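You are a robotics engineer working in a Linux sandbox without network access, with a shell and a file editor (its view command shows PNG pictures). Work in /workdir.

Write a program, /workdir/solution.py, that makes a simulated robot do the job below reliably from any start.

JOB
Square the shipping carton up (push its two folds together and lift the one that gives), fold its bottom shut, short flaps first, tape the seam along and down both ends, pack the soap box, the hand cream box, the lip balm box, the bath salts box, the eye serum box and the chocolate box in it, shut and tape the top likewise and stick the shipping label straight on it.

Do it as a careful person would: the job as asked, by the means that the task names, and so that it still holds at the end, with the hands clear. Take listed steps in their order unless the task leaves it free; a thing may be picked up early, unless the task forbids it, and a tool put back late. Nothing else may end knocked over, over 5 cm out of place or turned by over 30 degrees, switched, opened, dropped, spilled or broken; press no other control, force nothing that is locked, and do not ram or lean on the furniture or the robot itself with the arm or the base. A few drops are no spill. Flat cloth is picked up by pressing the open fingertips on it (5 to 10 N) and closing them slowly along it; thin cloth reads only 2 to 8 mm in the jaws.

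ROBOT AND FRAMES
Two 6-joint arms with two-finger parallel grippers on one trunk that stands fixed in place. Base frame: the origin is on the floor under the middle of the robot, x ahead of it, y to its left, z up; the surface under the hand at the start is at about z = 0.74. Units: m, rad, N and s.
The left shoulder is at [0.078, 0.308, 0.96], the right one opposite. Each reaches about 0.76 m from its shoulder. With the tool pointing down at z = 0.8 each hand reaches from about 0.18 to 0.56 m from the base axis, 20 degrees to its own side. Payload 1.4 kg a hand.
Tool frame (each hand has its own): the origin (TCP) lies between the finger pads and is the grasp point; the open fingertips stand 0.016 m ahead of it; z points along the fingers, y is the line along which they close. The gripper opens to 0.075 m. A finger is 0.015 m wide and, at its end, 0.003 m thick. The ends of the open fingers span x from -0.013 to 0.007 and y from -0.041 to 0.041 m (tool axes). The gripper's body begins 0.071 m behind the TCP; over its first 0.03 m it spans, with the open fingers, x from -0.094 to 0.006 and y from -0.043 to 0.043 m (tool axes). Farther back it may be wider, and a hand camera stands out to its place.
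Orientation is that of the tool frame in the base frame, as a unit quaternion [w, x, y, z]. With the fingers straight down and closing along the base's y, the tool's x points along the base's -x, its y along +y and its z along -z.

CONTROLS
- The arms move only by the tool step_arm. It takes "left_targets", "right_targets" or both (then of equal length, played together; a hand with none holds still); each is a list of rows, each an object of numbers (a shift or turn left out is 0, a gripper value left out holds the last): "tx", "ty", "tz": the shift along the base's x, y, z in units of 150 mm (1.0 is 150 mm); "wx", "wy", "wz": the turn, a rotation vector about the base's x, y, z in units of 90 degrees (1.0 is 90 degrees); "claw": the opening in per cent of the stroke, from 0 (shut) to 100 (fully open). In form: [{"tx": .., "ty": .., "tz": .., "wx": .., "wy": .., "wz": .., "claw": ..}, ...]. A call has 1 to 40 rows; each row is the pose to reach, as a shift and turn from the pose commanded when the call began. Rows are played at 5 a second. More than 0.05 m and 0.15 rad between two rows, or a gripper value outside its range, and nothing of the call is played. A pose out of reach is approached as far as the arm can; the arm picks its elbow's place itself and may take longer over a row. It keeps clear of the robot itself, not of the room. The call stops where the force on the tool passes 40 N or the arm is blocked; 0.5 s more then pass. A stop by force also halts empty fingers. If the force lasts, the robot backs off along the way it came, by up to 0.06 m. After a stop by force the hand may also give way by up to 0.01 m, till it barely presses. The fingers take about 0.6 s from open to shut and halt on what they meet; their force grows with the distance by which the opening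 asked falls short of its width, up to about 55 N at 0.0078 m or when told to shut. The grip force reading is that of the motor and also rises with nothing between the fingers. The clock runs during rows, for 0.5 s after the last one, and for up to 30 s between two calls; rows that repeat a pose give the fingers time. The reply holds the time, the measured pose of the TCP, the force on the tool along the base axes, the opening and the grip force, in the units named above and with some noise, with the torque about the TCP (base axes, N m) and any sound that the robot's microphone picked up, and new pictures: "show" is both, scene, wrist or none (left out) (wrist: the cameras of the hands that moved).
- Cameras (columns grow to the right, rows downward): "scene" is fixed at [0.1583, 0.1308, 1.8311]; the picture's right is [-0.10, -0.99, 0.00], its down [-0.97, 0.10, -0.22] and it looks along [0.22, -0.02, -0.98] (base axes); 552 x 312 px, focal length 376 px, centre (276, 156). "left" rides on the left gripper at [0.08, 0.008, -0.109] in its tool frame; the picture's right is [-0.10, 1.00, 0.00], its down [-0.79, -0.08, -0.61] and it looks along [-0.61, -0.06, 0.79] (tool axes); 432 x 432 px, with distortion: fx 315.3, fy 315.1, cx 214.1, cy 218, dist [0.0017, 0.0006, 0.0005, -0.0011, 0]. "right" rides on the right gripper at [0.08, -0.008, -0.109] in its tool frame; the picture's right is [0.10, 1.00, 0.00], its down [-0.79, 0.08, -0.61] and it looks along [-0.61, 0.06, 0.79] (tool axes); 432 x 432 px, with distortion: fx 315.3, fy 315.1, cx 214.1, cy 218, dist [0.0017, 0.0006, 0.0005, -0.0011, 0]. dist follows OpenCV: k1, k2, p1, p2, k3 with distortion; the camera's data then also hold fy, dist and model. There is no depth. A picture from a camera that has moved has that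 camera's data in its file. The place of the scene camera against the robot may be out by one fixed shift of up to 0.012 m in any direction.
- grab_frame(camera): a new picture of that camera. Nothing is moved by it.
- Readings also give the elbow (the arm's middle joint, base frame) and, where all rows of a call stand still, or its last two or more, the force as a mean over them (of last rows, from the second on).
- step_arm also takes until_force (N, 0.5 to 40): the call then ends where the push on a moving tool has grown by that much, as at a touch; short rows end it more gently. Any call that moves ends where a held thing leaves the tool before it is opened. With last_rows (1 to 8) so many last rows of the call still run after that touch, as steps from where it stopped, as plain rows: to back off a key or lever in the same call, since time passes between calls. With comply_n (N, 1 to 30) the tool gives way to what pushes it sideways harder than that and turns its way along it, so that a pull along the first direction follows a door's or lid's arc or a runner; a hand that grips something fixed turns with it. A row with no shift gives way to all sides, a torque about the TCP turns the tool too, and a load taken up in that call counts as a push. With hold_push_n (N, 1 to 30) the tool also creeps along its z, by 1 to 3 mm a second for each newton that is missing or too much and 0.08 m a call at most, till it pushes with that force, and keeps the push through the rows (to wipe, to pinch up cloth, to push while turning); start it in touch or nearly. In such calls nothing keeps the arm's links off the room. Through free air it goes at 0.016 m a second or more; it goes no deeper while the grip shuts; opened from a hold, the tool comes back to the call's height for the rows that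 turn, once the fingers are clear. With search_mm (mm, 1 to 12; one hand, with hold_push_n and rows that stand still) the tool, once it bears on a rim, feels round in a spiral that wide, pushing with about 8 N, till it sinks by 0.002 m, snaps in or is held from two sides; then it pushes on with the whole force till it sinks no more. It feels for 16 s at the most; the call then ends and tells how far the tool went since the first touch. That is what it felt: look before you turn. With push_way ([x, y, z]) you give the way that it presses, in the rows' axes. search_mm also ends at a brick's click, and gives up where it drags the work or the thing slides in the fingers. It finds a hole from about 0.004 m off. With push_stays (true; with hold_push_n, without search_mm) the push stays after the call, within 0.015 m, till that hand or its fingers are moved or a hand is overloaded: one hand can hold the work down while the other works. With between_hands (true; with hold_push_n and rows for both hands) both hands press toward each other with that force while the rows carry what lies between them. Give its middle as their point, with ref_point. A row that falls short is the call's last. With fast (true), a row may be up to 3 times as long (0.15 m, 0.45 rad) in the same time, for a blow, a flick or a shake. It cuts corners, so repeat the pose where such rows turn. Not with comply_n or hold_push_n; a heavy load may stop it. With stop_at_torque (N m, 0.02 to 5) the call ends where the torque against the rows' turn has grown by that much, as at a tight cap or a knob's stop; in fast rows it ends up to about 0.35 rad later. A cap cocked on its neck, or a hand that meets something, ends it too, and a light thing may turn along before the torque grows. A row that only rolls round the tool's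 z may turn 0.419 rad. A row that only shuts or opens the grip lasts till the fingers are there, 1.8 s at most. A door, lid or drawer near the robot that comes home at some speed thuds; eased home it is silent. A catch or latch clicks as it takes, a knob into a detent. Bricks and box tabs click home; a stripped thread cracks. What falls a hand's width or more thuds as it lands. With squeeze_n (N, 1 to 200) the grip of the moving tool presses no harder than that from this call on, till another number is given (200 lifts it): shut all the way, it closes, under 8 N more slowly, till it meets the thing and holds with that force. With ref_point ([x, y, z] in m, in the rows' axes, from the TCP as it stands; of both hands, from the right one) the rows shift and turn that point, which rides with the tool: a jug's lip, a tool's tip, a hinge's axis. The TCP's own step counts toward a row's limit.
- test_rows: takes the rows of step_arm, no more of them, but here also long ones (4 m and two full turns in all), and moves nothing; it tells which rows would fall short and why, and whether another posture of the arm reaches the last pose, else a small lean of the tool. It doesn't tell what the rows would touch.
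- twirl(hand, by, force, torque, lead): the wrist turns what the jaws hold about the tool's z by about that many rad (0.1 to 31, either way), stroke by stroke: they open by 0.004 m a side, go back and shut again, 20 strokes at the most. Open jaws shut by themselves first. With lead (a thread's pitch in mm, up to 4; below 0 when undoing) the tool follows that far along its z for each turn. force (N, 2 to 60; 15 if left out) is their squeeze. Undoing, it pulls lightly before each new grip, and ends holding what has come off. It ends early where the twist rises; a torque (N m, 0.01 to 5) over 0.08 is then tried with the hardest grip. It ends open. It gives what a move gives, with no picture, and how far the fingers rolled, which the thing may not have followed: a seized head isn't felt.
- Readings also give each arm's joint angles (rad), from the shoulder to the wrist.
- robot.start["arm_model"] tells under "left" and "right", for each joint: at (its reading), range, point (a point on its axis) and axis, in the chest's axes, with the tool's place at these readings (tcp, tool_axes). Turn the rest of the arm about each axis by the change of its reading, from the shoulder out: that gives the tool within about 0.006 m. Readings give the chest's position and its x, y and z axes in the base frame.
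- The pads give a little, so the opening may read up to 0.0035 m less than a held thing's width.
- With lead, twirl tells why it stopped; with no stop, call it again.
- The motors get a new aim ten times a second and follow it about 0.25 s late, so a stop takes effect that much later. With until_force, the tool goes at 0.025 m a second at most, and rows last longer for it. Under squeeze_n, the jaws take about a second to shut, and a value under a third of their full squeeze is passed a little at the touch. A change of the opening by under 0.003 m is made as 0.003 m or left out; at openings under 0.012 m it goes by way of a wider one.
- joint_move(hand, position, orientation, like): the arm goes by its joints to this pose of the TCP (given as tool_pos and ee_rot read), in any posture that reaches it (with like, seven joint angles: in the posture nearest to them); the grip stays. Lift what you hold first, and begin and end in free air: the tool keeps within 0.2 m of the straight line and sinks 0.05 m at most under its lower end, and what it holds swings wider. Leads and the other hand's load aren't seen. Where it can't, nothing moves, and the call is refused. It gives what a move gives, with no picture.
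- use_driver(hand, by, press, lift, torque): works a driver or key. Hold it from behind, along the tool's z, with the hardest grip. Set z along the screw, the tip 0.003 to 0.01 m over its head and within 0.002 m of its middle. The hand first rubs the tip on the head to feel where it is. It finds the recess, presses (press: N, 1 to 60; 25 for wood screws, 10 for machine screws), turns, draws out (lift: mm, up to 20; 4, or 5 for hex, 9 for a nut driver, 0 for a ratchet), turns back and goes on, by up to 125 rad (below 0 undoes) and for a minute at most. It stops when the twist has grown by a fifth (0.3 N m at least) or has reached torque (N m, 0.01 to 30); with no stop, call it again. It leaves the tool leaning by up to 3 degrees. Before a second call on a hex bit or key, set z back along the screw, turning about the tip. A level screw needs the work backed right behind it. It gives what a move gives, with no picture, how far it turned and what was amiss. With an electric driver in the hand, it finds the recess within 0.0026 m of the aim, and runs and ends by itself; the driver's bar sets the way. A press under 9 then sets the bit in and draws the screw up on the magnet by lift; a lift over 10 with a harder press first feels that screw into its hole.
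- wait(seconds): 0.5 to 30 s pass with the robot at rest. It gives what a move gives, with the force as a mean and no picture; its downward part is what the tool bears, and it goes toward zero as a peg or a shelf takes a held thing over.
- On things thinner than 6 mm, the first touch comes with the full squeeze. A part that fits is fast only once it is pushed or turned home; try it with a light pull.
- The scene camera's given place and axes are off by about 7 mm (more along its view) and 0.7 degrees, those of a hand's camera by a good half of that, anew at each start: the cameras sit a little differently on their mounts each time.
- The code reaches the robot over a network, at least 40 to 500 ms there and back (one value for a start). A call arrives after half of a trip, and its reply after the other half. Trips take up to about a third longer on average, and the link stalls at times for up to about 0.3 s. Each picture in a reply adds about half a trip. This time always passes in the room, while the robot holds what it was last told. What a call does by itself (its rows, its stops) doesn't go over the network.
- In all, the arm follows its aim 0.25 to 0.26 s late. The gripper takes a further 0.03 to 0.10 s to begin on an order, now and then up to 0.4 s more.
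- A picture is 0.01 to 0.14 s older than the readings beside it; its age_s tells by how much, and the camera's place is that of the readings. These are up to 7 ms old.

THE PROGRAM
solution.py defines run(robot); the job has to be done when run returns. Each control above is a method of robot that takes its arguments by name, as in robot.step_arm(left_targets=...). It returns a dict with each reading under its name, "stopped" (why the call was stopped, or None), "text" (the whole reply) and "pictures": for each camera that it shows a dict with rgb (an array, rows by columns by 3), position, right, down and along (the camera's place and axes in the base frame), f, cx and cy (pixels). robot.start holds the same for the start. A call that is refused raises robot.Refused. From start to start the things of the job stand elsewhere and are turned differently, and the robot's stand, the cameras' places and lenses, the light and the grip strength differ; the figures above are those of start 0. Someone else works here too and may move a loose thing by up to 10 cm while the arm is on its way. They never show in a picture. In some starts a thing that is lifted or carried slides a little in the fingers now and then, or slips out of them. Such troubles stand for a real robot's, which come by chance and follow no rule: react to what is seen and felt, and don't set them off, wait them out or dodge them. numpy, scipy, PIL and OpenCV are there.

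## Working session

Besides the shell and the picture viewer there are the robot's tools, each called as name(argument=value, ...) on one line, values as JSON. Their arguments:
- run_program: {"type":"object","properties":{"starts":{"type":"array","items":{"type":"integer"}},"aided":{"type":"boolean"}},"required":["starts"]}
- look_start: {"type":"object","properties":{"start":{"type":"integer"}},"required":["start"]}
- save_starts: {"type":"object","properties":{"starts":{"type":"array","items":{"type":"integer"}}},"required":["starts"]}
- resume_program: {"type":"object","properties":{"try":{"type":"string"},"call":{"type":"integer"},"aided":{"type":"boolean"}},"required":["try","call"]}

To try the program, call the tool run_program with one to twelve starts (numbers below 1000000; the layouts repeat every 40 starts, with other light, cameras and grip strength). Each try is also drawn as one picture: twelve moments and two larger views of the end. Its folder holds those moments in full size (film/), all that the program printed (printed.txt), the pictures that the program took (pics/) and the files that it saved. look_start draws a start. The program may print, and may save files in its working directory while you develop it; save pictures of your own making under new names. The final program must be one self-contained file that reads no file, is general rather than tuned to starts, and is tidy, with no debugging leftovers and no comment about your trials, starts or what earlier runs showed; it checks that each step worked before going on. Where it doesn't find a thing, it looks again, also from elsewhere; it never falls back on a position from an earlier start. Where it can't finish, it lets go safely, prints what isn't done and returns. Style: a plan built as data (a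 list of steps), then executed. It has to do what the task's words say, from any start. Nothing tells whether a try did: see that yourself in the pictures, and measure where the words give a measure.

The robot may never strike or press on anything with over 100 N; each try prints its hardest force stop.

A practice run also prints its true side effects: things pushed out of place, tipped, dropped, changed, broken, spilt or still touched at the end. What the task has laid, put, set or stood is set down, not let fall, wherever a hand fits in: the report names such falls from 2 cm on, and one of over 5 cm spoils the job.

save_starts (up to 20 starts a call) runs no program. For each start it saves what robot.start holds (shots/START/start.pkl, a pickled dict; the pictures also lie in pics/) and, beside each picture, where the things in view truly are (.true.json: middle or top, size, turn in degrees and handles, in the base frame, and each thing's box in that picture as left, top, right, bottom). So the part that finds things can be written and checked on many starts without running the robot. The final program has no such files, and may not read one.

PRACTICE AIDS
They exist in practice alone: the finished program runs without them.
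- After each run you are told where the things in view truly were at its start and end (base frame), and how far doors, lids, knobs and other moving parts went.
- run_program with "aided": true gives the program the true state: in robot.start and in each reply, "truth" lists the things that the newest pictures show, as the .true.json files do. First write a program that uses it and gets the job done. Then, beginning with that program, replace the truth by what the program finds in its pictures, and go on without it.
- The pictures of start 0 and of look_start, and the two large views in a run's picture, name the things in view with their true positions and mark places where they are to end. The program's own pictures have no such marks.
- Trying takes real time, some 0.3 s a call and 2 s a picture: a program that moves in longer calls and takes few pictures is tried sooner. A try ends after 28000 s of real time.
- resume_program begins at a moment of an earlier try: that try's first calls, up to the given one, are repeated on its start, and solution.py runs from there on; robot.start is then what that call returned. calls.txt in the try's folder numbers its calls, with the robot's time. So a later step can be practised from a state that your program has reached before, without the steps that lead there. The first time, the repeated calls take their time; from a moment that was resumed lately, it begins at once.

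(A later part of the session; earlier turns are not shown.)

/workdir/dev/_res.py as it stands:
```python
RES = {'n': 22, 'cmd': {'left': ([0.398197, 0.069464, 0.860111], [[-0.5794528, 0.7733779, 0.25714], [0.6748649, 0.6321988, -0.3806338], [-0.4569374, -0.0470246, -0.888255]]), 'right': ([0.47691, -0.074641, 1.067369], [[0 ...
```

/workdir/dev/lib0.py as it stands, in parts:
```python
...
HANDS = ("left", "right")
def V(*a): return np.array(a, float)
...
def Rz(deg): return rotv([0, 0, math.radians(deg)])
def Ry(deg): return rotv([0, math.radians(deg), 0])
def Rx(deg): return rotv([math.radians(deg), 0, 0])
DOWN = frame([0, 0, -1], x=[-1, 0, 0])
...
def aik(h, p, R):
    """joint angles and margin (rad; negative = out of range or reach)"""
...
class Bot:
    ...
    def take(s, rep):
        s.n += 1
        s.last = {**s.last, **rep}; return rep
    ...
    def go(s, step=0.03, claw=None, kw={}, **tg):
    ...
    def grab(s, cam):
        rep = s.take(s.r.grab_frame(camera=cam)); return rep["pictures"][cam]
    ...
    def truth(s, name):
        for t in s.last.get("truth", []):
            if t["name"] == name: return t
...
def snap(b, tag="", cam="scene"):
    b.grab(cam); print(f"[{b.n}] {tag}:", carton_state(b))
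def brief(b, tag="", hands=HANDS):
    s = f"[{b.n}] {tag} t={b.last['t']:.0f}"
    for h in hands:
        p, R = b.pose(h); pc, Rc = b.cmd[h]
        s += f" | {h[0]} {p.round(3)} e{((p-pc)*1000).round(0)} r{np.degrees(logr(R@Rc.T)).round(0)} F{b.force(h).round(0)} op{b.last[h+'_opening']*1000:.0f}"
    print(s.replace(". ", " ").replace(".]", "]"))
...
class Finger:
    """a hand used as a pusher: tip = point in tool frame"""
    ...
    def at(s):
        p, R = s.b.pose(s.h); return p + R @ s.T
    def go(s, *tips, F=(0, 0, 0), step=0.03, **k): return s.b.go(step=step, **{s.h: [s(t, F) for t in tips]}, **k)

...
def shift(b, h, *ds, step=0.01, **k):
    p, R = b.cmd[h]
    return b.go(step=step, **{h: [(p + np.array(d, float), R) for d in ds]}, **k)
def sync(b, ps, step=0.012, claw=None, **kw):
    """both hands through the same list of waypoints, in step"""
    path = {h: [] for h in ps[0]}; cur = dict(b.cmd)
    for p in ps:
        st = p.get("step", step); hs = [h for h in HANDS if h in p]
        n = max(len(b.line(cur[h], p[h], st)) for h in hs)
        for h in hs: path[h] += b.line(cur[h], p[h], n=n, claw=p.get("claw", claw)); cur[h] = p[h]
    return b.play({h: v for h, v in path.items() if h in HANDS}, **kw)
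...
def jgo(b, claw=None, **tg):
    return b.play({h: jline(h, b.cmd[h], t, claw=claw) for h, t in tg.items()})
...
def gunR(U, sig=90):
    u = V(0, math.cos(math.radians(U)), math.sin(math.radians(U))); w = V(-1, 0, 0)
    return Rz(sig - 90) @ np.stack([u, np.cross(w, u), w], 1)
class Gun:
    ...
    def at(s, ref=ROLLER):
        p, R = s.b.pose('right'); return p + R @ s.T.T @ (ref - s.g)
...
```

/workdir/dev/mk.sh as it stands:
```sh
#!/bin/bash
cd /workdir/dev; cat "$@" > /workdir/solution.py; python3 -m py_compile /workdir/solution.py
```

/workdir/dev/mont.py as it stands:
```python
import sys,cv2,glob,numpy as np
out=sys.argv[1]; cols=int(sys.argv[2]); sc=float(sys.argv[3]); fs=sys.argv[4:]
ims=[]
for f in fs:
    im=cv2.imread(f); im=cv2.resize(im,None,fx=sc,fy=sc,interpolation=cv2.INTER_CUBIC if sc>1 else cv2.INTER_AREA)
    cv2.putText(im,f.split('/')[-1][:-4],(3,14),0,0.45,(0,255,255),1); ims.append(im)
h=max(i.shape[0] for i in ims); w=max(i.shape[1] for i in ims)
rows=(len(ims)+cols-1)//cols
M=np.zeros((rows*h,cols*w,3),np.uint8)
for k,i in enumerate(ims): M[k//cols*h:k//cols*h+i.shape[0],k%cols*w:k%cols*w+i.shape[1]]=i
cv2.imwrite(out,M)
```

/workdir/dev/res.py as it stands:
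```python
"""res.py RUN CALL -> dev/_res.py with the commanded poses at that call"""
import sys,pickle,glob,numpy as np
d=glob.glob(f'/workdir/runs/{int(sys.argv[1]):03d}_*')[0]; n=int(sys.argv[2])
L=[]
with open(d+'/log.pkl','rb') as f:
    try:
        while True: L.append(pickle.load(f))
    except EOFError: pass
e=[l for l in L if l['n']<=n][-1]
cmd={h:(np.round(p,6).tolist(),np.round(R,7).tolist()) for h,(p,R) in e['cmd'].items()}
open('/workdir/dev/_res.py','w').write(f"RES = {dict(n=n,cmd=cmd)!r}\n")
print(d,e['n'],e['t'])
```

resume_program(try="023_start13", call=22, aided=true)

```text
start 13: the program ran to its end; ended at 64 s after 25 calls; force stops 0; side effects: order gun is still touched; picture: runs/024_start13/film.png
truly, at the start (base frame, m): shipping carton middle [0.485, 0.11, 0.742], turned -90.0 degrees; soap box middle [0.39, 0.31, 0.754], turned -86.0 degrees; shipping carton inside top [0.443, 0.11, 0.818], turned -90.0 degrees; hand cream box middle [0.39, 0.405, 0.755], turned -95.0 degrees; lip balm box middle [0.512, 0.31, 0.752], turned -93.0 degrees; bath salts box middle [0.512, 0.405, 0.756], turned -84.0 degrees; eye serum box middle [0.634, 0.31, 0.756], turned -88.0 degrees; chocolate box middle [0.634, 0.405, 0.751], turned -94.0 degrees; shipping label middle [0.47, -0.41, 0.815], turned -90.0 degrees; shipping carton back bottom flap middle [0.399, -0.04, 0.751], turned to 0.0 degrees (shut 90.0, open 0.0); shipping carton front bottom flap middle [0.399, 0.11, 0.742], turned to 0.0 degrees (shut 90.0, open 0.0); shipping carton left bottom flap middle [0.403, 0.145, 0.748], turned to 0.0 degrees (shut 90.0, open 0.0); shipping carton back wall middle [0.485, -0.04, 0.751], turned to 178.0 degrees (shut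 90.0, open 0.0); shipping carton left wall middle [0.485, 0.145, 0.748], turned to 2.0 degrees (shut 90.0, open 0.0); shipping carton back top flap middle [0.571, -0.04, 0.751], turned to 0.0 degrees (shut 90.0, open 0.0); shipping carton front top flap middle [0.571, 0.11, 0.742], turned to 0.0 degrees (shut 90.0, open 0.0)
truly, at the end (base frame, m): soap box middle [0.387, 0.318, 0.754], turned -80.0 degrees; shipping carton inside top [0.404, 0.182, 0.818], turned -80.0 degrees; hand cream box middle [0.39, 0.405, 0.755], turned -95.0 degrees; lip balm box middle [0.507, 0.326, 0.752], turned -82.0 degrees; bath salts box middle [0.512, 0.405, 0.756], turned -84.0 degrees; eye serum box middle [0.634, 0.31, 0.756], turned -88.0 degrees; chocolate box middle [0.634, 0.405, 0.751], turned -94.0 degrees; shipping label middle [0.47, -0.41, 0.815], turned -90.0 degrees; blue tape gun middle [0.582, -0.122, 0.914], turned 91.0 degrees; shipping carton back wall middle [0.472, 0.042, 0.751], turned to 178.0 degrees (shut 90.0, open 0.0); shipping carton back bottom flap middle [0.387, 0.027, 0.751], turned to 0.0 degrees (shut 90.0, open 0.0); shipping carton front bottom flap middle [0.36, 0.175, 0.742], turned to 0.0 degrees (shut 90.0, open 0.0); shipping carton left wall middle [0.439, 0.225, 0.748], turned to 2.0 degrees (shut 90.0, open 0.0); shipping carton back top flap middle [0.557, 0.058, 0.751], turned to 0.4 degrees (shut 90.0, open 0.0); shipping carton left bottom flap middle [0.358, 0.21, 0.748], turned to 0.0 degrees (shut 90.0, open 0.0); shipping carton front top flap middle [0.53, 0.205, 0.742], turned to 0.0 degrees (shut 90.0, open 0.0)
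truly, parts that move: shipping carton back bottom flap turns from 90 (shut) to 0 (open) degrees: 0 at the start, 0 to 0 on the way, 0 at the end; shipping carton front bottom flap turns from 90 (shut) to 0 (open) degrees: 0 at the start, 0 to 0 on the way, 0 at the end; shipping carton left bottom flap turns from 90 (shut) to 0 (open) degrees: 0 at the start, 0 to 0 on the way, 0 at the end; shipping carton back wall turns from 90 (shut) to 0 (open) degrees: 178 at the start, 178 to 178 on the way, 178 at the end; shipping carton left wall turns from 90 (shut) to 0 (open) degrees: 2 at the start, 2 to 2 on the way, 2 at the end; shipping carton back top flap turns from 90 (shut) to 0 (open) degrees: 0 at the start, 0 to 0.4 on the way, 0.4 at the end; shipping carton front top flap turns from 90 (shut) to 0 (open) degrees: 0 at the start, 0 to 0 on the way, 0 at the end; shipping carton left top flap turns from 90 (shut) to 0 (open) degrees: 0 at the start, 0 to 0 on the way, 0 at the end
[25] hover t=42 | r [ 0.571 -0.131  0.99 ] e[ -8  -1 -38] r[-2  7  0] F[-1 -0 -4] op22
   roller [ 0.57  -0.132  0.787] None None
[27] press t=46 | r [ 0.572 -0.133  0.962] e[1 1 9] r[ 1 -1  0] F[-1 -1  1] op22
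   roller [ 0.563 -0.139  0.759] None None
[29] roll t=48 | r [ 0.573 -0.087  0.962] e[ 2 -6  5] r[-0 -1 -1] F[-1 -2  0] op22
   roller [ 0.566 -0.092  0.759] None None
[31] roll t=50 | r [ 0.571 -0.047  0.962] e[ 0 -6  4] r[-0 -1 -1] F[-1 -2  1] op22
   roller [ 0.564 -0.053  0.759] None None
[33] lift t=52 | r [ 0.574 -0.02   0.992] e[ -3  -3 -39] r[-4  5  0] F[-3 -1 -4] op22
   roller [ 0.575 -0.015  0.788] None None
[35] down t=54 | r [ 0.575 -0.044  0.972] e[  0  -0 -11] r[-1  1 -0] F[ 3  1 -0] op22
   roller [ 0.576 -0.006  0.772] None None
[37] -70 t=56 | r [ 0.572 -0.098  0.953] e[ -4  -0 -23] r[-2  3 -0] F[ 1  0 -2] op22
   roller [0.57  0.009 0.78 ] None None
[39] -58 t=58 | r [ 0.573 -0.135  0.93 ] e[ -3  -1 -20] r[-1  4 -0] F[ 0  0 -2] op22
   roller [0.568 0.005 0.782] None None
[41] -48 t=59 | r [ 0.572 -0.16   0.906] e[ -4  -1 -17] r[-1  3 -0] F[ 0  0 -0] op22
   roller [0.566 0.002 0.783] None None
  bias IK right [ 0.574 -0.193  0.864] [ 0.2   0.85  2.28 -1.56  1.78  0.91] -0.02
  IK! right row 1/4 e=-0.0245 p=[ 0.576 -0.169  0.908] q=[ 0.25  0.76  2.28 -1.56  1.78  0.84]
  [43] NOTE ['right hand out of reach, approached as far as the arm can: row 3 (row 3: joint 4 at its end (1 is at the shoul']
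[43] -38 t=60 | r [ 0.575 -0.17   0.894] e[0 0 0] r[0 0 0] F[-1 -0 -1] op22
   roller [0.568 0.001 0.785] None None
[45] up t=64 | r [ 0.58  -0.127  0.99 ] e[  1  -2 -35] r[-3  5  1] F[ 1 -0 -6] op22
   roller [0.582 0.005 0.835] None None
```

```bash
cd /workdir; python3 dev/mont.py pics/m.png 4 0.9 $(ls runs/024*/pics/*_left.png | tail -12); ls runs/024*/film
```

```text
00_0s.png
01_7s.png
02_13s.png
03_22s.png
04_27s.png
05_36s.png
06_46s.png
07_52s.png
08_57s.png
09_64s.png
10_64s.png
11_64s.png
```

View /workdir/pics/m.png

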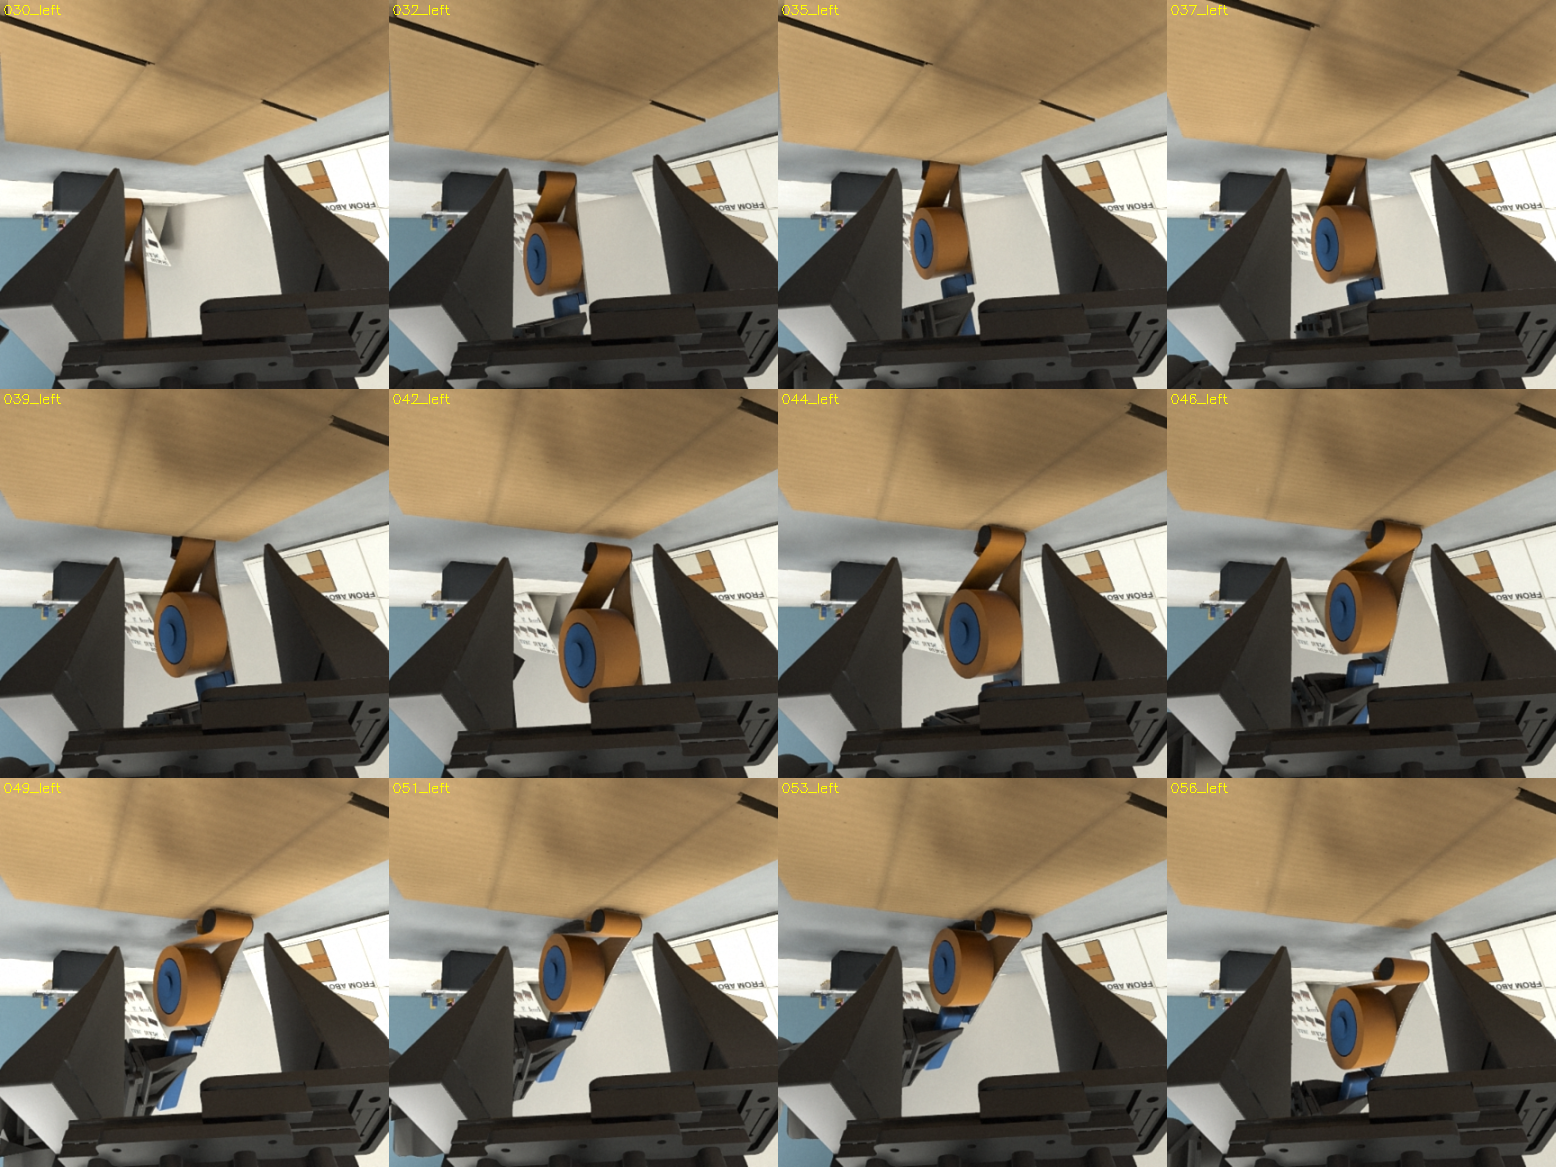

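```bash
cd /workdir/dev; cat > e12.py <<'E'
def run(robot):
    b = Bot(robot); gun = Gun(b, Rz(180) @ DOWN); r = ['right']
    L = Finger(b, 'left', Rz(-55) @ Ry(-22) @ DOWN)
    jgo(b, left=L(V(0.43, 0.12, 0.79)), claw=100); L.go(V(0.43, 0.12, 0.76)); L.go(V(0.43, 0.12, 0.752), F=(0, 0, -14), step=0.005); brief(b, 'hold')
    z = 0.765; U = -115; x = 0.53
    def st(tag, *ps, step=0.01):
        b.go(right=list(ps), step=step); brief(b, tag, r); b.grab('left'); t = b.truth('shipping carton'); print('   roller', gun.at().round(3), t and t['centre'], t and t['yaw'])
    st('hover', gun(V(x, -0.115, z + 0.015), gunR(U)), step=0.02)
    st('press', gun(V(x, -0.115, z), gunR(U), F=(0, 0, -9)), step=0.005)
    st('roll', gun(V(x, -0.08, z), gunR(U), F=(0, 2, -9)))
    st('roll', gun(V(x, -0.04, z), gunR(U), F=(0, 2, -9)))
    st('lift', gun(V(x, -0.02, z + 0.015), gunR(U), F=(0, 2, 0)))
    st('lift', gun(V(x, -0.0, z + 0.04), gunR(U), F=(0, 2, 0)))
    b.grab('scene')
E
./mk.sh _res.py lib0.py e12.py
```

```text
(no output)
```

resume_program(try="023_start13", call=22, aided=true)

```text
start 13: the program ran to its end; ended at 58 s after 16 calls; force stops 0; side effects: order box left is still touched; order box left bottom is still touched; order gun is still touched; picture: runs/025_start13/film.png
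truly, at the start (base frame, m): shipping carton middle [0.485, 0.11, 0.742], turned -90.0 degrees; soap box middle [0.39, 0.31, 0.754], turned -86.0 degrees; shipping carton inside top [0.443, 0.11, 0.818], turned -90.0 degrees; hand cream box middle [0.39, 0.405, 0.755], turned -95.0 degrees; lip balm box middle [0.512, 0.31, 0.752], turned -93.0 degrees; bath salts box middle [0.512, 0.405, 0.756], turned -84.0 degrees; eye serum box middle [0.634, 0.31, 0.756], turned -88.0 degrees; chocolate box middle [0.634, 0.405, 0.751], turned -94.0 degrees; shipping label middle [0.47, -0.41, 0.815], turned -90.0 degrees; shipping carton back bottom flap middle [0.399, -0.04, 0.751], turned to 0.0 degrees (shut 90.0, open 0.0); shipping carton front bottom flap middle [0.399, 0.11, 0.742], turned to 0.0 degrees (shut 90.0, open 0.0); shipping carton left bottom flap middle [0.403, 0.145, 0.748], turned to 0.0 degrees (shut 90.0, open 0.0); shipping carton back wall middle [0.485, -0.04, 0.751], turned to 178.0 degrees (shut 90.0, open 0.0); shipping carton left wall middle [0.485, 0.145, 0.748], turned to 2.0 degrees (shut 90.0, open 0.0); shipping carton back top flap middle [0.571, -0.04, 0.751], turned to 0.0 degrees (shut 90.0, open 0.0); shipping carton front top flap middle [0.571, 0.11, 0.742], turned to 0.0 degrees (shut 90.0, open 0.0)
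truly, at the end (base frame, m): shipping carton middle [0.485, 0.11, 0.742], turned -90.0 degrees; hand cream box middle [0.39, 0.405, 0.755], turned -95.0 degrees; bath salts box middle [0.512, 0.405, 0.756], turned -84.0 degrees; chocolate box middle [0.634, 0.405, 0.751], turned -94.0 degrees; shipping label middle [0.47, -0.41, 0.815], turned -90.0 degrees; shipping carton left bottom flap middle [0.402, 0.145, 0.748], turned to 0.3 degrees (shut 90.0, open 0.0); shipping carton front bottom flap middle [0.399, 0.11, 0.742], turned to 0.0 degrees (shut 90.0, open 0.0); shipping carton left wall middle [0.485, 0.145, 0.748], turned to 2.0 degrees (shut 90.0, open 0.0); blue tape gun middle [0.541, 0.016, 0.954], turned -88.0 degrees; shipping carton left top flap middle [0.567, 0.145, 0.748], turned to 0.0 degrees (shut 90.0, open 0.0); shipping carton back bottom flap middle [0.399, -0.04, 0.751], turned to 0.0 degrees (shut 90.0, open 0.0); shipping carton back wall middle [0.485, -0.04, 0.751], turned to 178.0 degrees (shut 90.0, open 0.0); shipping carton back top flap middle [0.571, -0.04, 0.751], turned to 0.5 degrees (shut 90.0, open 0.0); carton leaflet middle [0.834, 0.035, 0.873], turned -90.0 degrees
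truly, parts that move: shipping carton back bottom flap turns from 90 (shut) to 0 (open) degrees: 0 at the start, 0 to 0 on the way, 0 at the end; shipping carton front bottom flap turns from 90 (shut) to 0 (open) degrees: 0 at the start, 0 to 0 on the way, 0 at the end; shipping carton left bottom flap turns from 90 (shut) to 0 (open) degrees: 0 at the start, 0 to 0.4 on the way, 0.3 at the end; shipping carton back wall turns from 90 (shut) to 0 (open) degrees: 178 at the start, 178 to 178 on the way, 178 at the end; shipping carton left wall turns from 90 (shut) to 0 (open) degrees: 2 at the start, 2 to 2 on the way, 2 at the end; shipping carton back top flap turns from 90 (shut) to 0 (open) degrees: 0 at the start, 0 to 0.5 on the way, 0.5 at the end; shipping carton front top flap turns from 90 (shut) to 0 (open) degrees: 0 at the start, 0 to 0 on the way, -0 at the end; shipping carton left top flap turns from 90 (shut) to 0 (open) degrees: 0 at the start, 0 to 0 on the way, 0 at the end
[25] hold t=44 | l [0.42  0.127 0.767] e[ 37 -21  35] r[-5 -7  0] F[-0  1 14] op75 | r [ 0.474 -0.074  1.039] e[ -3   1 -28] r[-3  4  1] F[-1  0 -4] op22
[26] hover t=46 | r [ 0.533 -0.058  0.979] e[ -5  -1 -31] r[-2  5  0] F[-2 -2 -3] op22
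   roller [ 0.531 -0.111  0.782] [0.485, 0.11, 0.742] -90.0
[28] press t=50 | r [ 0.532 -0.06   0.959] e[ 4  3 29] r[ 2 -4  0] F[-0  0  5] op22
   roller [ 0.526 -0.116  0.763] [0.485, 0.11, 0.742] -90.0
[30] roll t=52 | r [ 0.532 -0.017  0.962] e[ 4 -5 23] r[-0 -3 -1] F[-0 -2  3] op22
   roller [ 0.53  -0.065  0.764] [0.485, 0.11, 0.742] -90.0
[32] roll t=54 | r [0.532 0.023 0.962] e[ 4 -5 22] r[-0 -2 -1] F[-1 -2  4] op22
   roller [ 0.531 -0.024  0.764] [0.485, 0.11, 0.742] -90.0
[34] lift t=56 | r [0.532 0.05  0.988] e[ -2  -2 -32] r[-3  4  0] F[-1  0 -4] op22
   roller [0.537 0.012 0.788] [0.485, 0.11, 0.742] -90.0
[36] lift t=58 | r [0.534 0.061 1.01 ] e[  1 -10 -36] r[-3  4 -1] F[-1 -3 -5] op22
   roller [0.537 0.022 0.81 ] [0.485, 0.11, 0.742] -90.0
```

```bash
cd /workdir; python3 dev/mont.py pics/m.png 3 1.2 $(ls runs/025*/pics/*_left.png | tail -6); ls runs/025*/film
```

```text
00_39s.png
01_39s.png
02_39s.png
03_44s.png
04_44s.png
05_50s.png
06_50s.png
07_56s.png
08_56s.png
09_58s.png
10_58s.png
11_58s.png
```

View /workdir/pics/m.png

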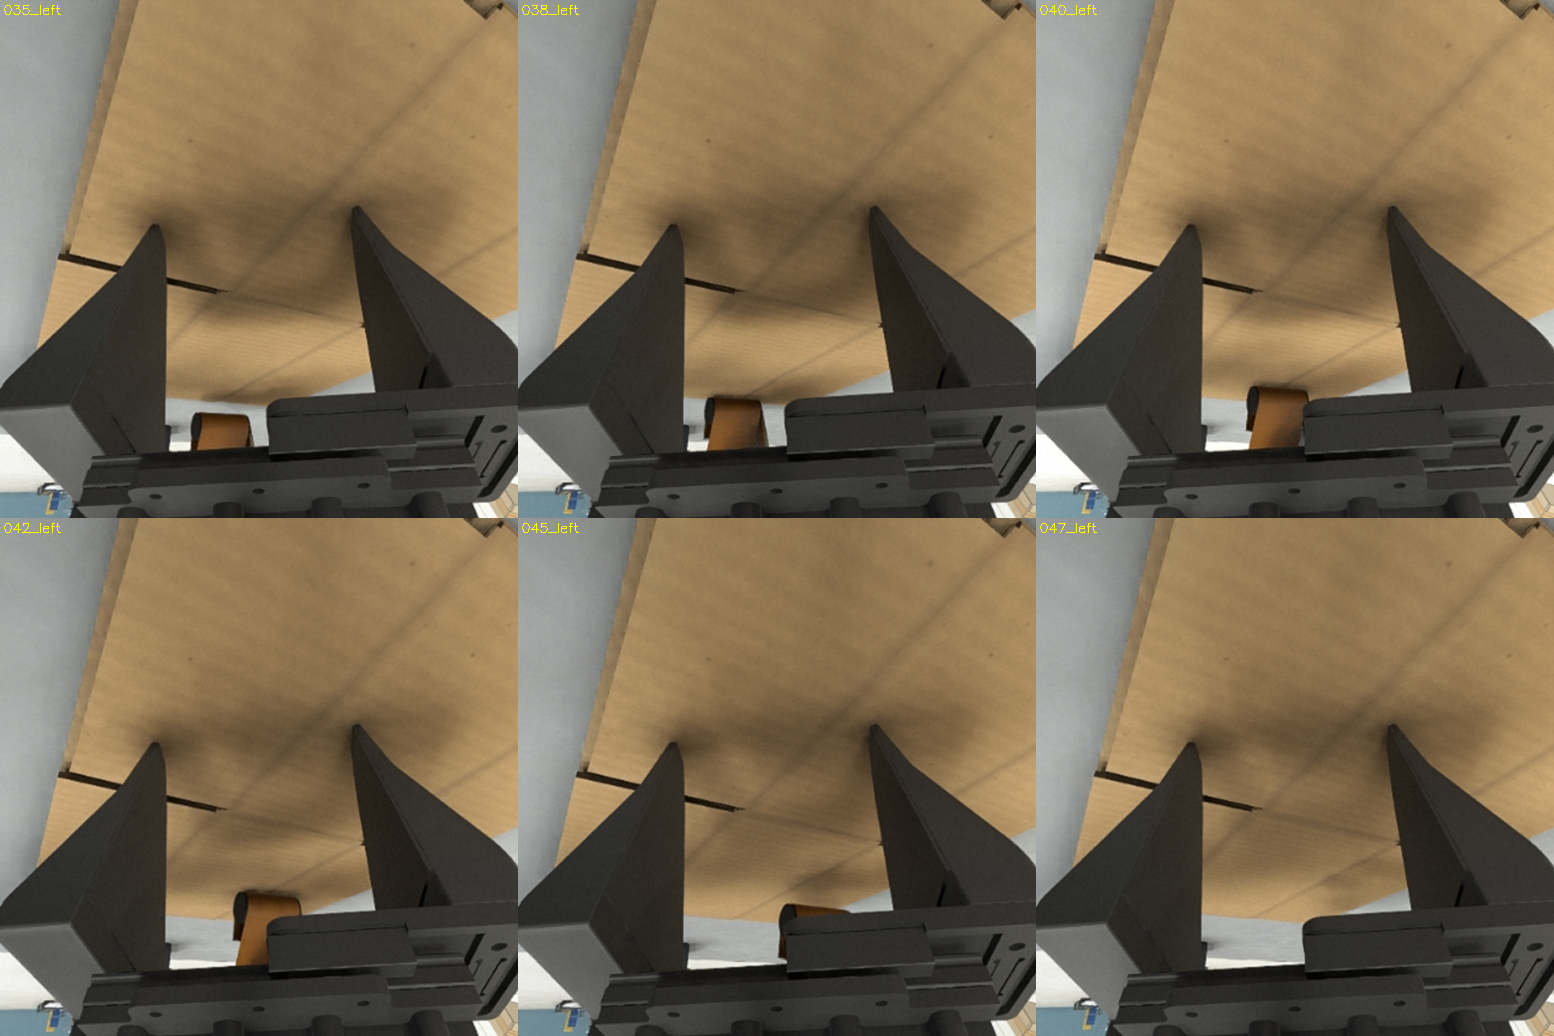

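```bash
cd /workdir; f=$(ls runs/025*/pics/*_scene.png | tail -1); python3 - <<E
import cv2
im=cv2.imread("$f"); cv2.imwrite('pics/m.png',cv2.resize(im[90:240,220:400],None,fx=5,fy=5,interpolation=cv2.INTER_CUBIC))
E
```

```text
(no output)
```

View /workdir/pics/m.png

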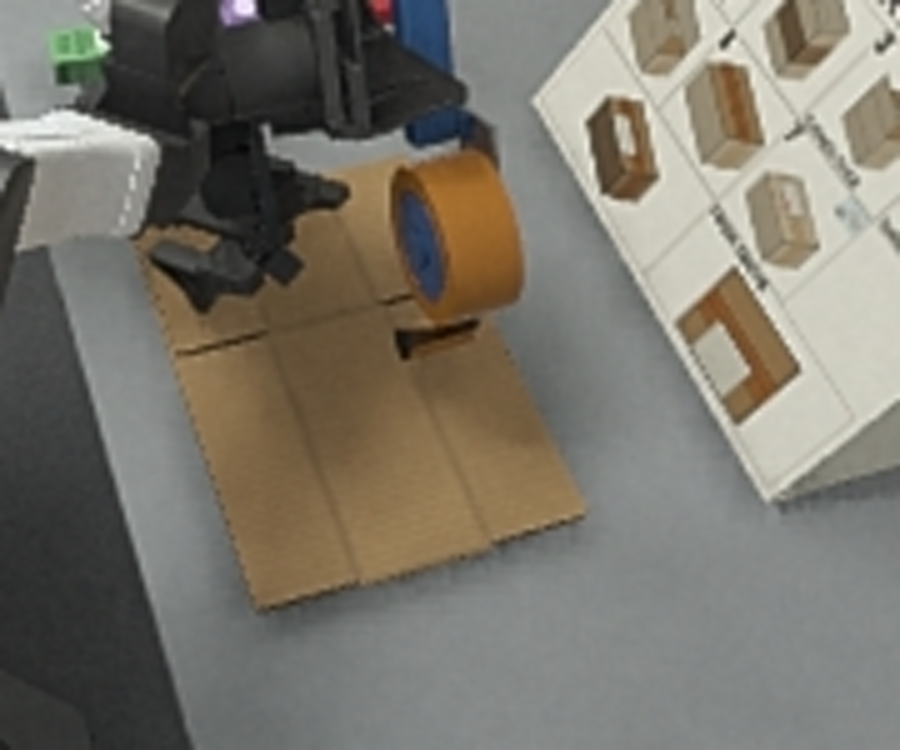

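```bash
cd /workdir/dev
cat > t0.py <<'E'
exec(open('lib0.py').read())
def tool(h,lean,pitch,roll):
    s=1 if h=='right' else -1
    return Ry(-pitch)@Rx(s*lean)@Rz(s*roll)@DOWN
for c in ((0.36,0.0),(0.36,0.12),(0.42,-0.05),(0.42,0.03),(0.42,0.15),(0.48,0.09),(0.54,0.1)):
  for roll in (-90,-45,0):
    out=''
    for lean in (35,45,55,65):
      ok=[]
      for p in range(-60,111,10):
        m=9
        for h in HANDS:
          s=1 if h=='right' else -1
          for z in (0.83,0.9):
            R=tool(h,lean,p,roll); m=min(m,aik(h,V(c[0],c[1]-s*0.113,z)-0.016*R[:,2],R)[1])
        if m>0.08: ok.append(p)
      out+=f'  L{lean}: {(min(ok),max(ok)) if ok else None}'
    print(c,roll,out)
print(tool('right',55,0,-90).round(2))
E
python3 t0.py
```

```text
(0.36, 0.0) -90   L35: (-30, 50)  L45: (-40, 50)  L55: (-40, 60)  L65: (-50, 60)
(0.36, 0.0) -45   L35: (-30, 60)  L45: (-30, 60)  L55: (-40, 60)  L65: (-50, 60)
(0.36, 0.0) 0   L35: (-30, 60)  L45: (-30, 60)  L55: (-40, 60)  L65: (-40, 60)
(0.36, 0.12) -90   L35: (60, 60)  L45: (50, 60)  L55: (50, 50)  L65: (50, 50)
(0.36, 0.12) -45   L35: (-20, 60)  L45: (-20, 60)  L55: (-20, 60)  L65: (-10, 60)
(0.36, 0.12) 0   L35: (-20, 60)  L45: (-20, 70)  L55: (-10, 60)  L65: (-10, 60)
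(0.42, -0.05) -90   L35: (-20, 60)  L45: (-20, 60)  L55: (-20, 60)  L65: (-30, 60)
(0.42, -0.05) -45   L35: (-20, 70)  L45: (-20, 70)  L55: (-20, 70)  L65: (-20, 70)
(0.42, -0.05) 0   L35: (-10, 70)  L45: (-20, 70)  L55: (-20, 70)  L65: (-20, 70)
(0.42, 0.03) -90   L35: (-20, 60)  L45: (-20, 60)  L55: (-30, 60)  L65: (-30, 70)
(0.42, 0.03) -45   L35: (-20, 70)  L45: (-20, 70)  L55: (-20, 70)  L65: (-30, 70)
(0.42, 0.03) 0   L35: (-10, 70)  L45: (-20, 70)  L55: (-20, 70)  L65: (-20, 70)
(0.42, 0.15) -90   L35: (50, 70)  L45: (50, 70)  L55: (50, 70)  L65: (50, 70)
(0.42, 0.15) -45   L35: (-10, 70)  L45: (-10, 70)  L55: (0, 70)  L65: (10, 70)
(0.42, 0.15) 0   L35: (0, 70)  L45: (0, 70)  L55: (0, 70)  L65: (10, 70)
(0.48, 0.09) -90   L35: (-10, 70)  L45: (-10, 70)  L55: (-10, 70)  L65: (30, 80)
(0.48, 0.09) -45   L35: (0, 70)  L45: (0, 70)  L55: (0, 80)  L65: (0, 80)
(0.48, 0.09) 0   L35: (0, 70)  L45: (0, 70)  L55: (0, 80)  L65: (0, 80)
(0.54, 0.1) -90   L35: (0, 80)  L45: (0, 80)  L55: (0, 80)  L65: (20, 90)
(0.54, 0.1) -45   L35: (10, 80)  L45: (10, 80)  L55: (10, 90)  L65: (20, 90)
(0.54, 0.1) 0   L35: (20, 80)  L45: (10, 80)  L55: (10, 80)  L65: (20, 90)
[[-0.    1.    0.  ]
 [ 0.57  0.    0.82]
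 [ 0.82  0.   -0.57]]
```

```bash
cd /workdir/dev; python3 res.py 19 33; cat >> lib0.py <<'E'
SIDE = {'left': 1, 'right': -1}
def turn(b, c0, yaw0, c1, yaw1, sense=1, p0=65, p1=-22, lean=52, roll=-80, F=6, half=0.1135, zc=0.90, look=None):
    """c0: grip middle now, c1: grip middle after the quarter turn"""
    if sense < 0: p0, p1 = p1, p0
    def pose(c, yaw, pitch, F, out=0):
        Y = Rz(yaw); d = {}
        for h in HANDS:
            s = SIDE[h]; R = Y @ Ry(-pitch) @ Rx(-s * lean) @ Rz(-s * roll) @ DOWN
            d[h] = Finger(b, h, R, (0.004, 0, 0.016))(c + Y @ V(0, s * (half + out), 0), Y @ V(0, -s * F, 0))
        return d
    up = V(0, 0, 1)
    jgo(b, claw=0, **pose(c0 + 0.06 * up, yaw0, p0, 0, 0.04))
    sync(b, [dict(pose(c0, yaw0, p0, 0, 0.025), step=0.025), pose(c0, yaw0, p0, 0), pose(c0, yaw0, p0, F)]); brief(b, 'held'); look and look()
    ps = []
    for k in np.linspace(0, 1, 9):
        c = c0 + (c1 - c0) * k; a = math.radians(90 * k)
        c[2] += 0.012 + (zc - 0.012 - (c0[2] + c1[2]) / 2) * math.sin(2 * a) ** 0.7 * (0 < k < 1)
        ps.append(dict(pose(c, yaw0 + (yaw1 - yaw0) * k, p0 + (p1 - p0) * k, F), step=0.02))
    sync(b, ps); brief(b, 'turned'); look and look()
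    sync(b, [dict(pose(c1 - 0.006 * up, yaw1, p1, F), step=0.005), pose(c1 - 0.003 * up, yaw1, p1, 0), pose(c1, yaw1, p1, 0, 0.025)]); brief(b, 'down'); look and look()
E
cat > e13.py <<'E'
def run(robot):
    b = Bot(robot)
    shift(b, 'right', (0, -0.06, 0.02), step=0.03); shift(b, 'left', (0, 0.02, 0.1), step=0.03)
    Y = Rz(-5); c0 = V(0.473, 0.092, 0.742) + Y @ V(0, -0.075 * math.cos(math.radians(81)), 0.09)
    turn(b, c0, -5, V(0.42, 0.04, 0.863), 0, look=lambda: snap(b))
E
./mk.sh _res.py lib0.py e13.py
```

```text
/workdir/runs/019_start13 30 29.6
```

resume_program(try="019_start13", call=33, aided=true)

```text
start 13: the program ran to its end; ended at 56 s after 9 calls; force stops 0; side effects: none; picture: runs/026_start13/film.png
truly, at the start (base frame, m): shipping carton middle [0.485, 0.11, 0.742], turned -90.0 degrees; soap box middle [0.39, 0.31, 0.754], turned -86.0 degrees; shipping carton inside top [0.443, 0.11, 0.818], turned -90.0 degrees; hand cream box middle [0.39, 0.405, 0.755], turned -95.0 degrees; lip balm box middle [0.512, 0.31, 0.752], turned -93.0 degrees; bath salts box middle [0.512, 0.405, 0.756], turned -84.0 degrees; eye serum box middle [0.634, 0.31, 0.756], turned -88.0 degrees; chocolate box middle [0.634, 0.405, 0.751], turned -94.0 degrees; shipping label middle [0.47, -0.41, 0.815], turned -90.0 degrees; shipping carton back bottom flap middle [0.399, -0.04, 0.751], turned to 0.0 degrees (shut 90.0, open 0.0); shipping carton front bottom flap middle [0.399, 0.11, 0.742], turned to 0.0 degrees (shut 90.0, open 0.0); shipping carton left bottom flap middle [0.403, 0.145, 0.748], turned to 0.0 degrees (shut 90.0, open 0.0); shipping carton back wall middle [0.485, -0.04, 0.751], turned to 178.0 degrees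 (shut 90.0, open 0.0); shipping carton left wall middle [0.485, 0.145, 0.748], turned to 2.0 degrees (shut 90.0, open 0.0); shipping carton back top flap middle [0.571, -0.04, 0.751], turned to 0.0 degrees (shut 90.0, open 0.0); shipping carton front top flap middle [0.571, 0.11, 0.742], turned to 0.0 degrees (shut 90.0, open 0.0)
truly, at the end (base frame, m): shipping carton middle [0.471, 0.165, 0.742], turned -85.0 degrees; soap box middle [0.39, 0.31, 0.754], turned -86.0 degrees; shipping carton inside top [0.429, 0.161, 0.818], turned -85.0 degrees; hand cream box middle [0.39, 0.405, 0.755], turned -95.0 degrees; lip balm box middle [0.512, 0.31, 0.752], turned -93.0 degrees; bath salts box middle [0.512, 0.405, 0.756], turned -84.0 degrees; eye serum box middle [0.634, 0.31, 0.756], turned -88.0 degrees; chocolate box middle [0.634, 0.405, 0.751], turned -94.0 degrees; shipping label middle [0.47, -0.41, 0.815], turned -90.0 degrees; shipping carton left bottom flap middle [0.384, 0.204, 0.784], turned to 0.0 degrees (shut 90.0, open 0.0); shipping carton left wall middle [0.466, 0.212, 0.784], turned to 31.4 degrees (shut 90.0, open 0.0); shipping carton right bottom flap middle [0.405, -0.016, 0.781], turned to 0.2 degrees (shut 90.0, open 0.0); shipping carton front bottom flap middle [0.385, 0.157, 0.742], turned to 1.1 degrees (shut 90.0, open 0.0); shipping carton right wall middle [0.487, -0.009, 0.781], turned to 31.4 degrees (shut 90.0, open 0.0); shipping carton back bottom flap middle [0.397, 0.03, 0.824], turned to 0.0 degrees (shut 90.0, open 0.0); shipping carton left top flap middle [0.548, 0.219, 0.784], turned to 1.3 degrees (shut 90.0, open 0.0)
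truly, parts that move: shipping carton back bottom flap turns from 90 (shut) to 0 (open) degrees: 0 at the start, 0 to 0 on the way, 0 at the end; shipping carton front bottom flap turns from 90 (shut) to 0 (open) degrees: 0 at the start, 0 to 1.2 on the way, 1.1 at the end; shipping carton left bottom flap turns from 90 (shut) to 0 (open) degrees: 0 at the start, 0 to 0 on the way, 0 at the end; shipping carton back wall turns from 90 (shut) to 0 (open) degrees: 178 at the start, 65.1 to 178 on the way, 148.6 at the end; shipping carton left wall turns from 90 (shut) to 0 (open) degrees: 2 at the start, 2 to 114.9 on the way, 31.4 at the end; shipping carton back top flap turns from 90 (shut) to 0 (open) degrees: 0 at the start, 0 to 0 on the way, 0 at the end; shipping carton front top flap turns from 90 (shut) to 0 (open) degrees: 0 at the start, 0 to 0 on the way, 0 at the end; shipping carton right wall turns from 90 (shut) to 0 (open) degrees: 14.4 at the start, 14.4 to 114.9 on the way, 31.4 at the end
[37] held t=49 | l [0.468 0.194 0.838] e[2 1 1] r[ 1 -0  0] F[1 1 0] op0 | r [ 0.447 -0.034  0.843] e[ 2 -2 -0] r[-0 -0 -1] F[ 0 -1 -1] op0
[38] : C[0.471, 0.165, 0.742] yaw -85.0 tilt 0 Bb=0 Bw=150.5 Fb=1.1 Lb=0 Lt=1.3 Lw=29.5 Rb=0.2 Rw=29.5
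[39] turned t=54 | l [0.422 0.157 0.889] e[-0  2  2] r[-0 -0  0] F[-2  0  0] op0 | r [ 0.419 -0.077  0.888] e[-2 -1  0] r[-1 -0  0] F[-2  0  0] op0
[40] : C[0.471, 0.165, 0.742] yaw -85.0 tilt 0 Bb=0 Bw=148.6 Fb=1.1 Lb=0 Lw=31.4 Rb=0.2 Rw=31.4
[41] down t=56 | l [0.423 0.192 0.869] e[-0 -1 -0] r[-0 -0  0] F[-2 -1  1] op0 | r [ 0.422 -0.112  0.87 ] e[-1  2  1] r[ 0 -0  0] F[-2  1  0] op0
[42] : C[0.471, 0.165, 0.742] yaw -85.0 tilt 0 Bb=0 Fb=1.1 Lb=0 Lt=1.3 Lw=31.4 Rb=0.2 Rw=31.4
```

```bash
cd /workdir; python3 dev/mont.py pics/m.png 3 0.8 $(ls runs/026*/film/*.png | sed -n '3,11p'); ls runs/026*/film; cat runs/026*/calls.txt | tail -10
```

```text
00_16s.png
01_22s.png
02_30s.png
03_30s.png
04_40s.png
05_40s.png
06_47s.png
07_49s.png
08_54s.png
09_54s.png
10_56s.png
11_56s.png
33 40.4 s grab_frame
34 41.6 s step_arm
35 43.0 s step_arm
36 47.1 s step_arm
37 49.2 s step_arm
38 49.3 s grab_frame
39 53.6 s step_arm
40 53.6 s grab_frame
41 56.1 s step_arm
42 56.1 s grab_frame
```

View /workdir/pics/m.png

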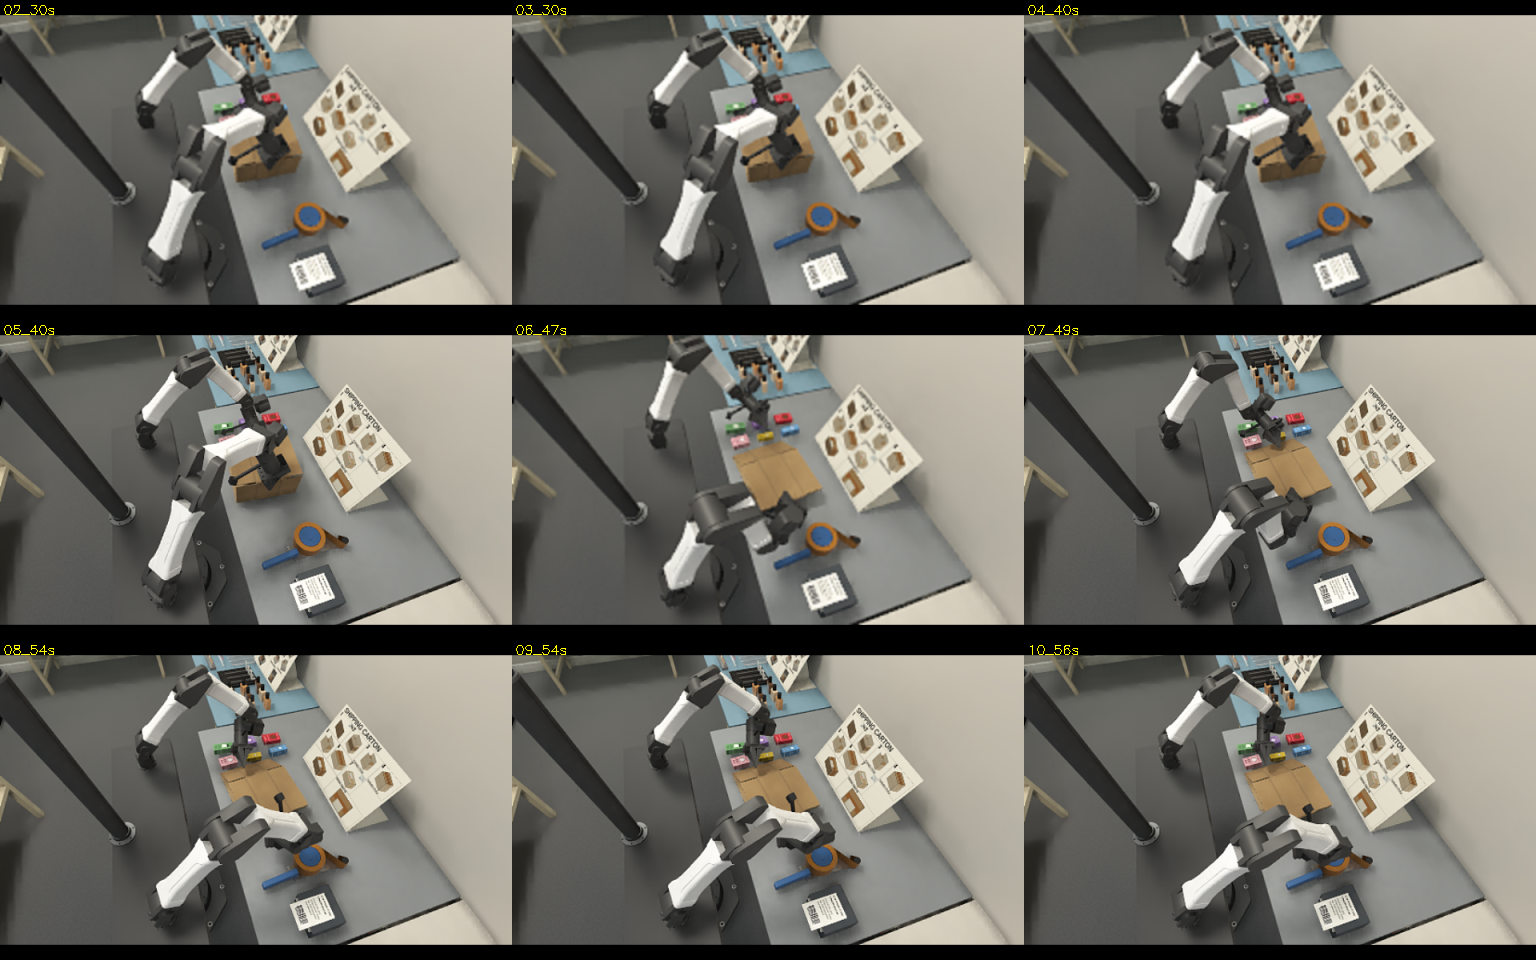

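```bash
cd /workdir/dev; cat > e13.py <<'E'
def run(robot):
    b = Bot(robot)
    for i in range(3):
        shift(b, 'right', (0, -0.025, 0.005), step=0.01); brief(b); snap(b)
    shift(b, 'left', (0, 0.02, 0.0), step=0.03); snap(b)
    shift(b, 'left', (0, 0.0, 0.1), step=0.03); snap(b)
    b.take(robot.wait(seconds=10)); snap(b)
E
./mk.sh _res.py lib0.py e13.py
```

```text
(no output)
```

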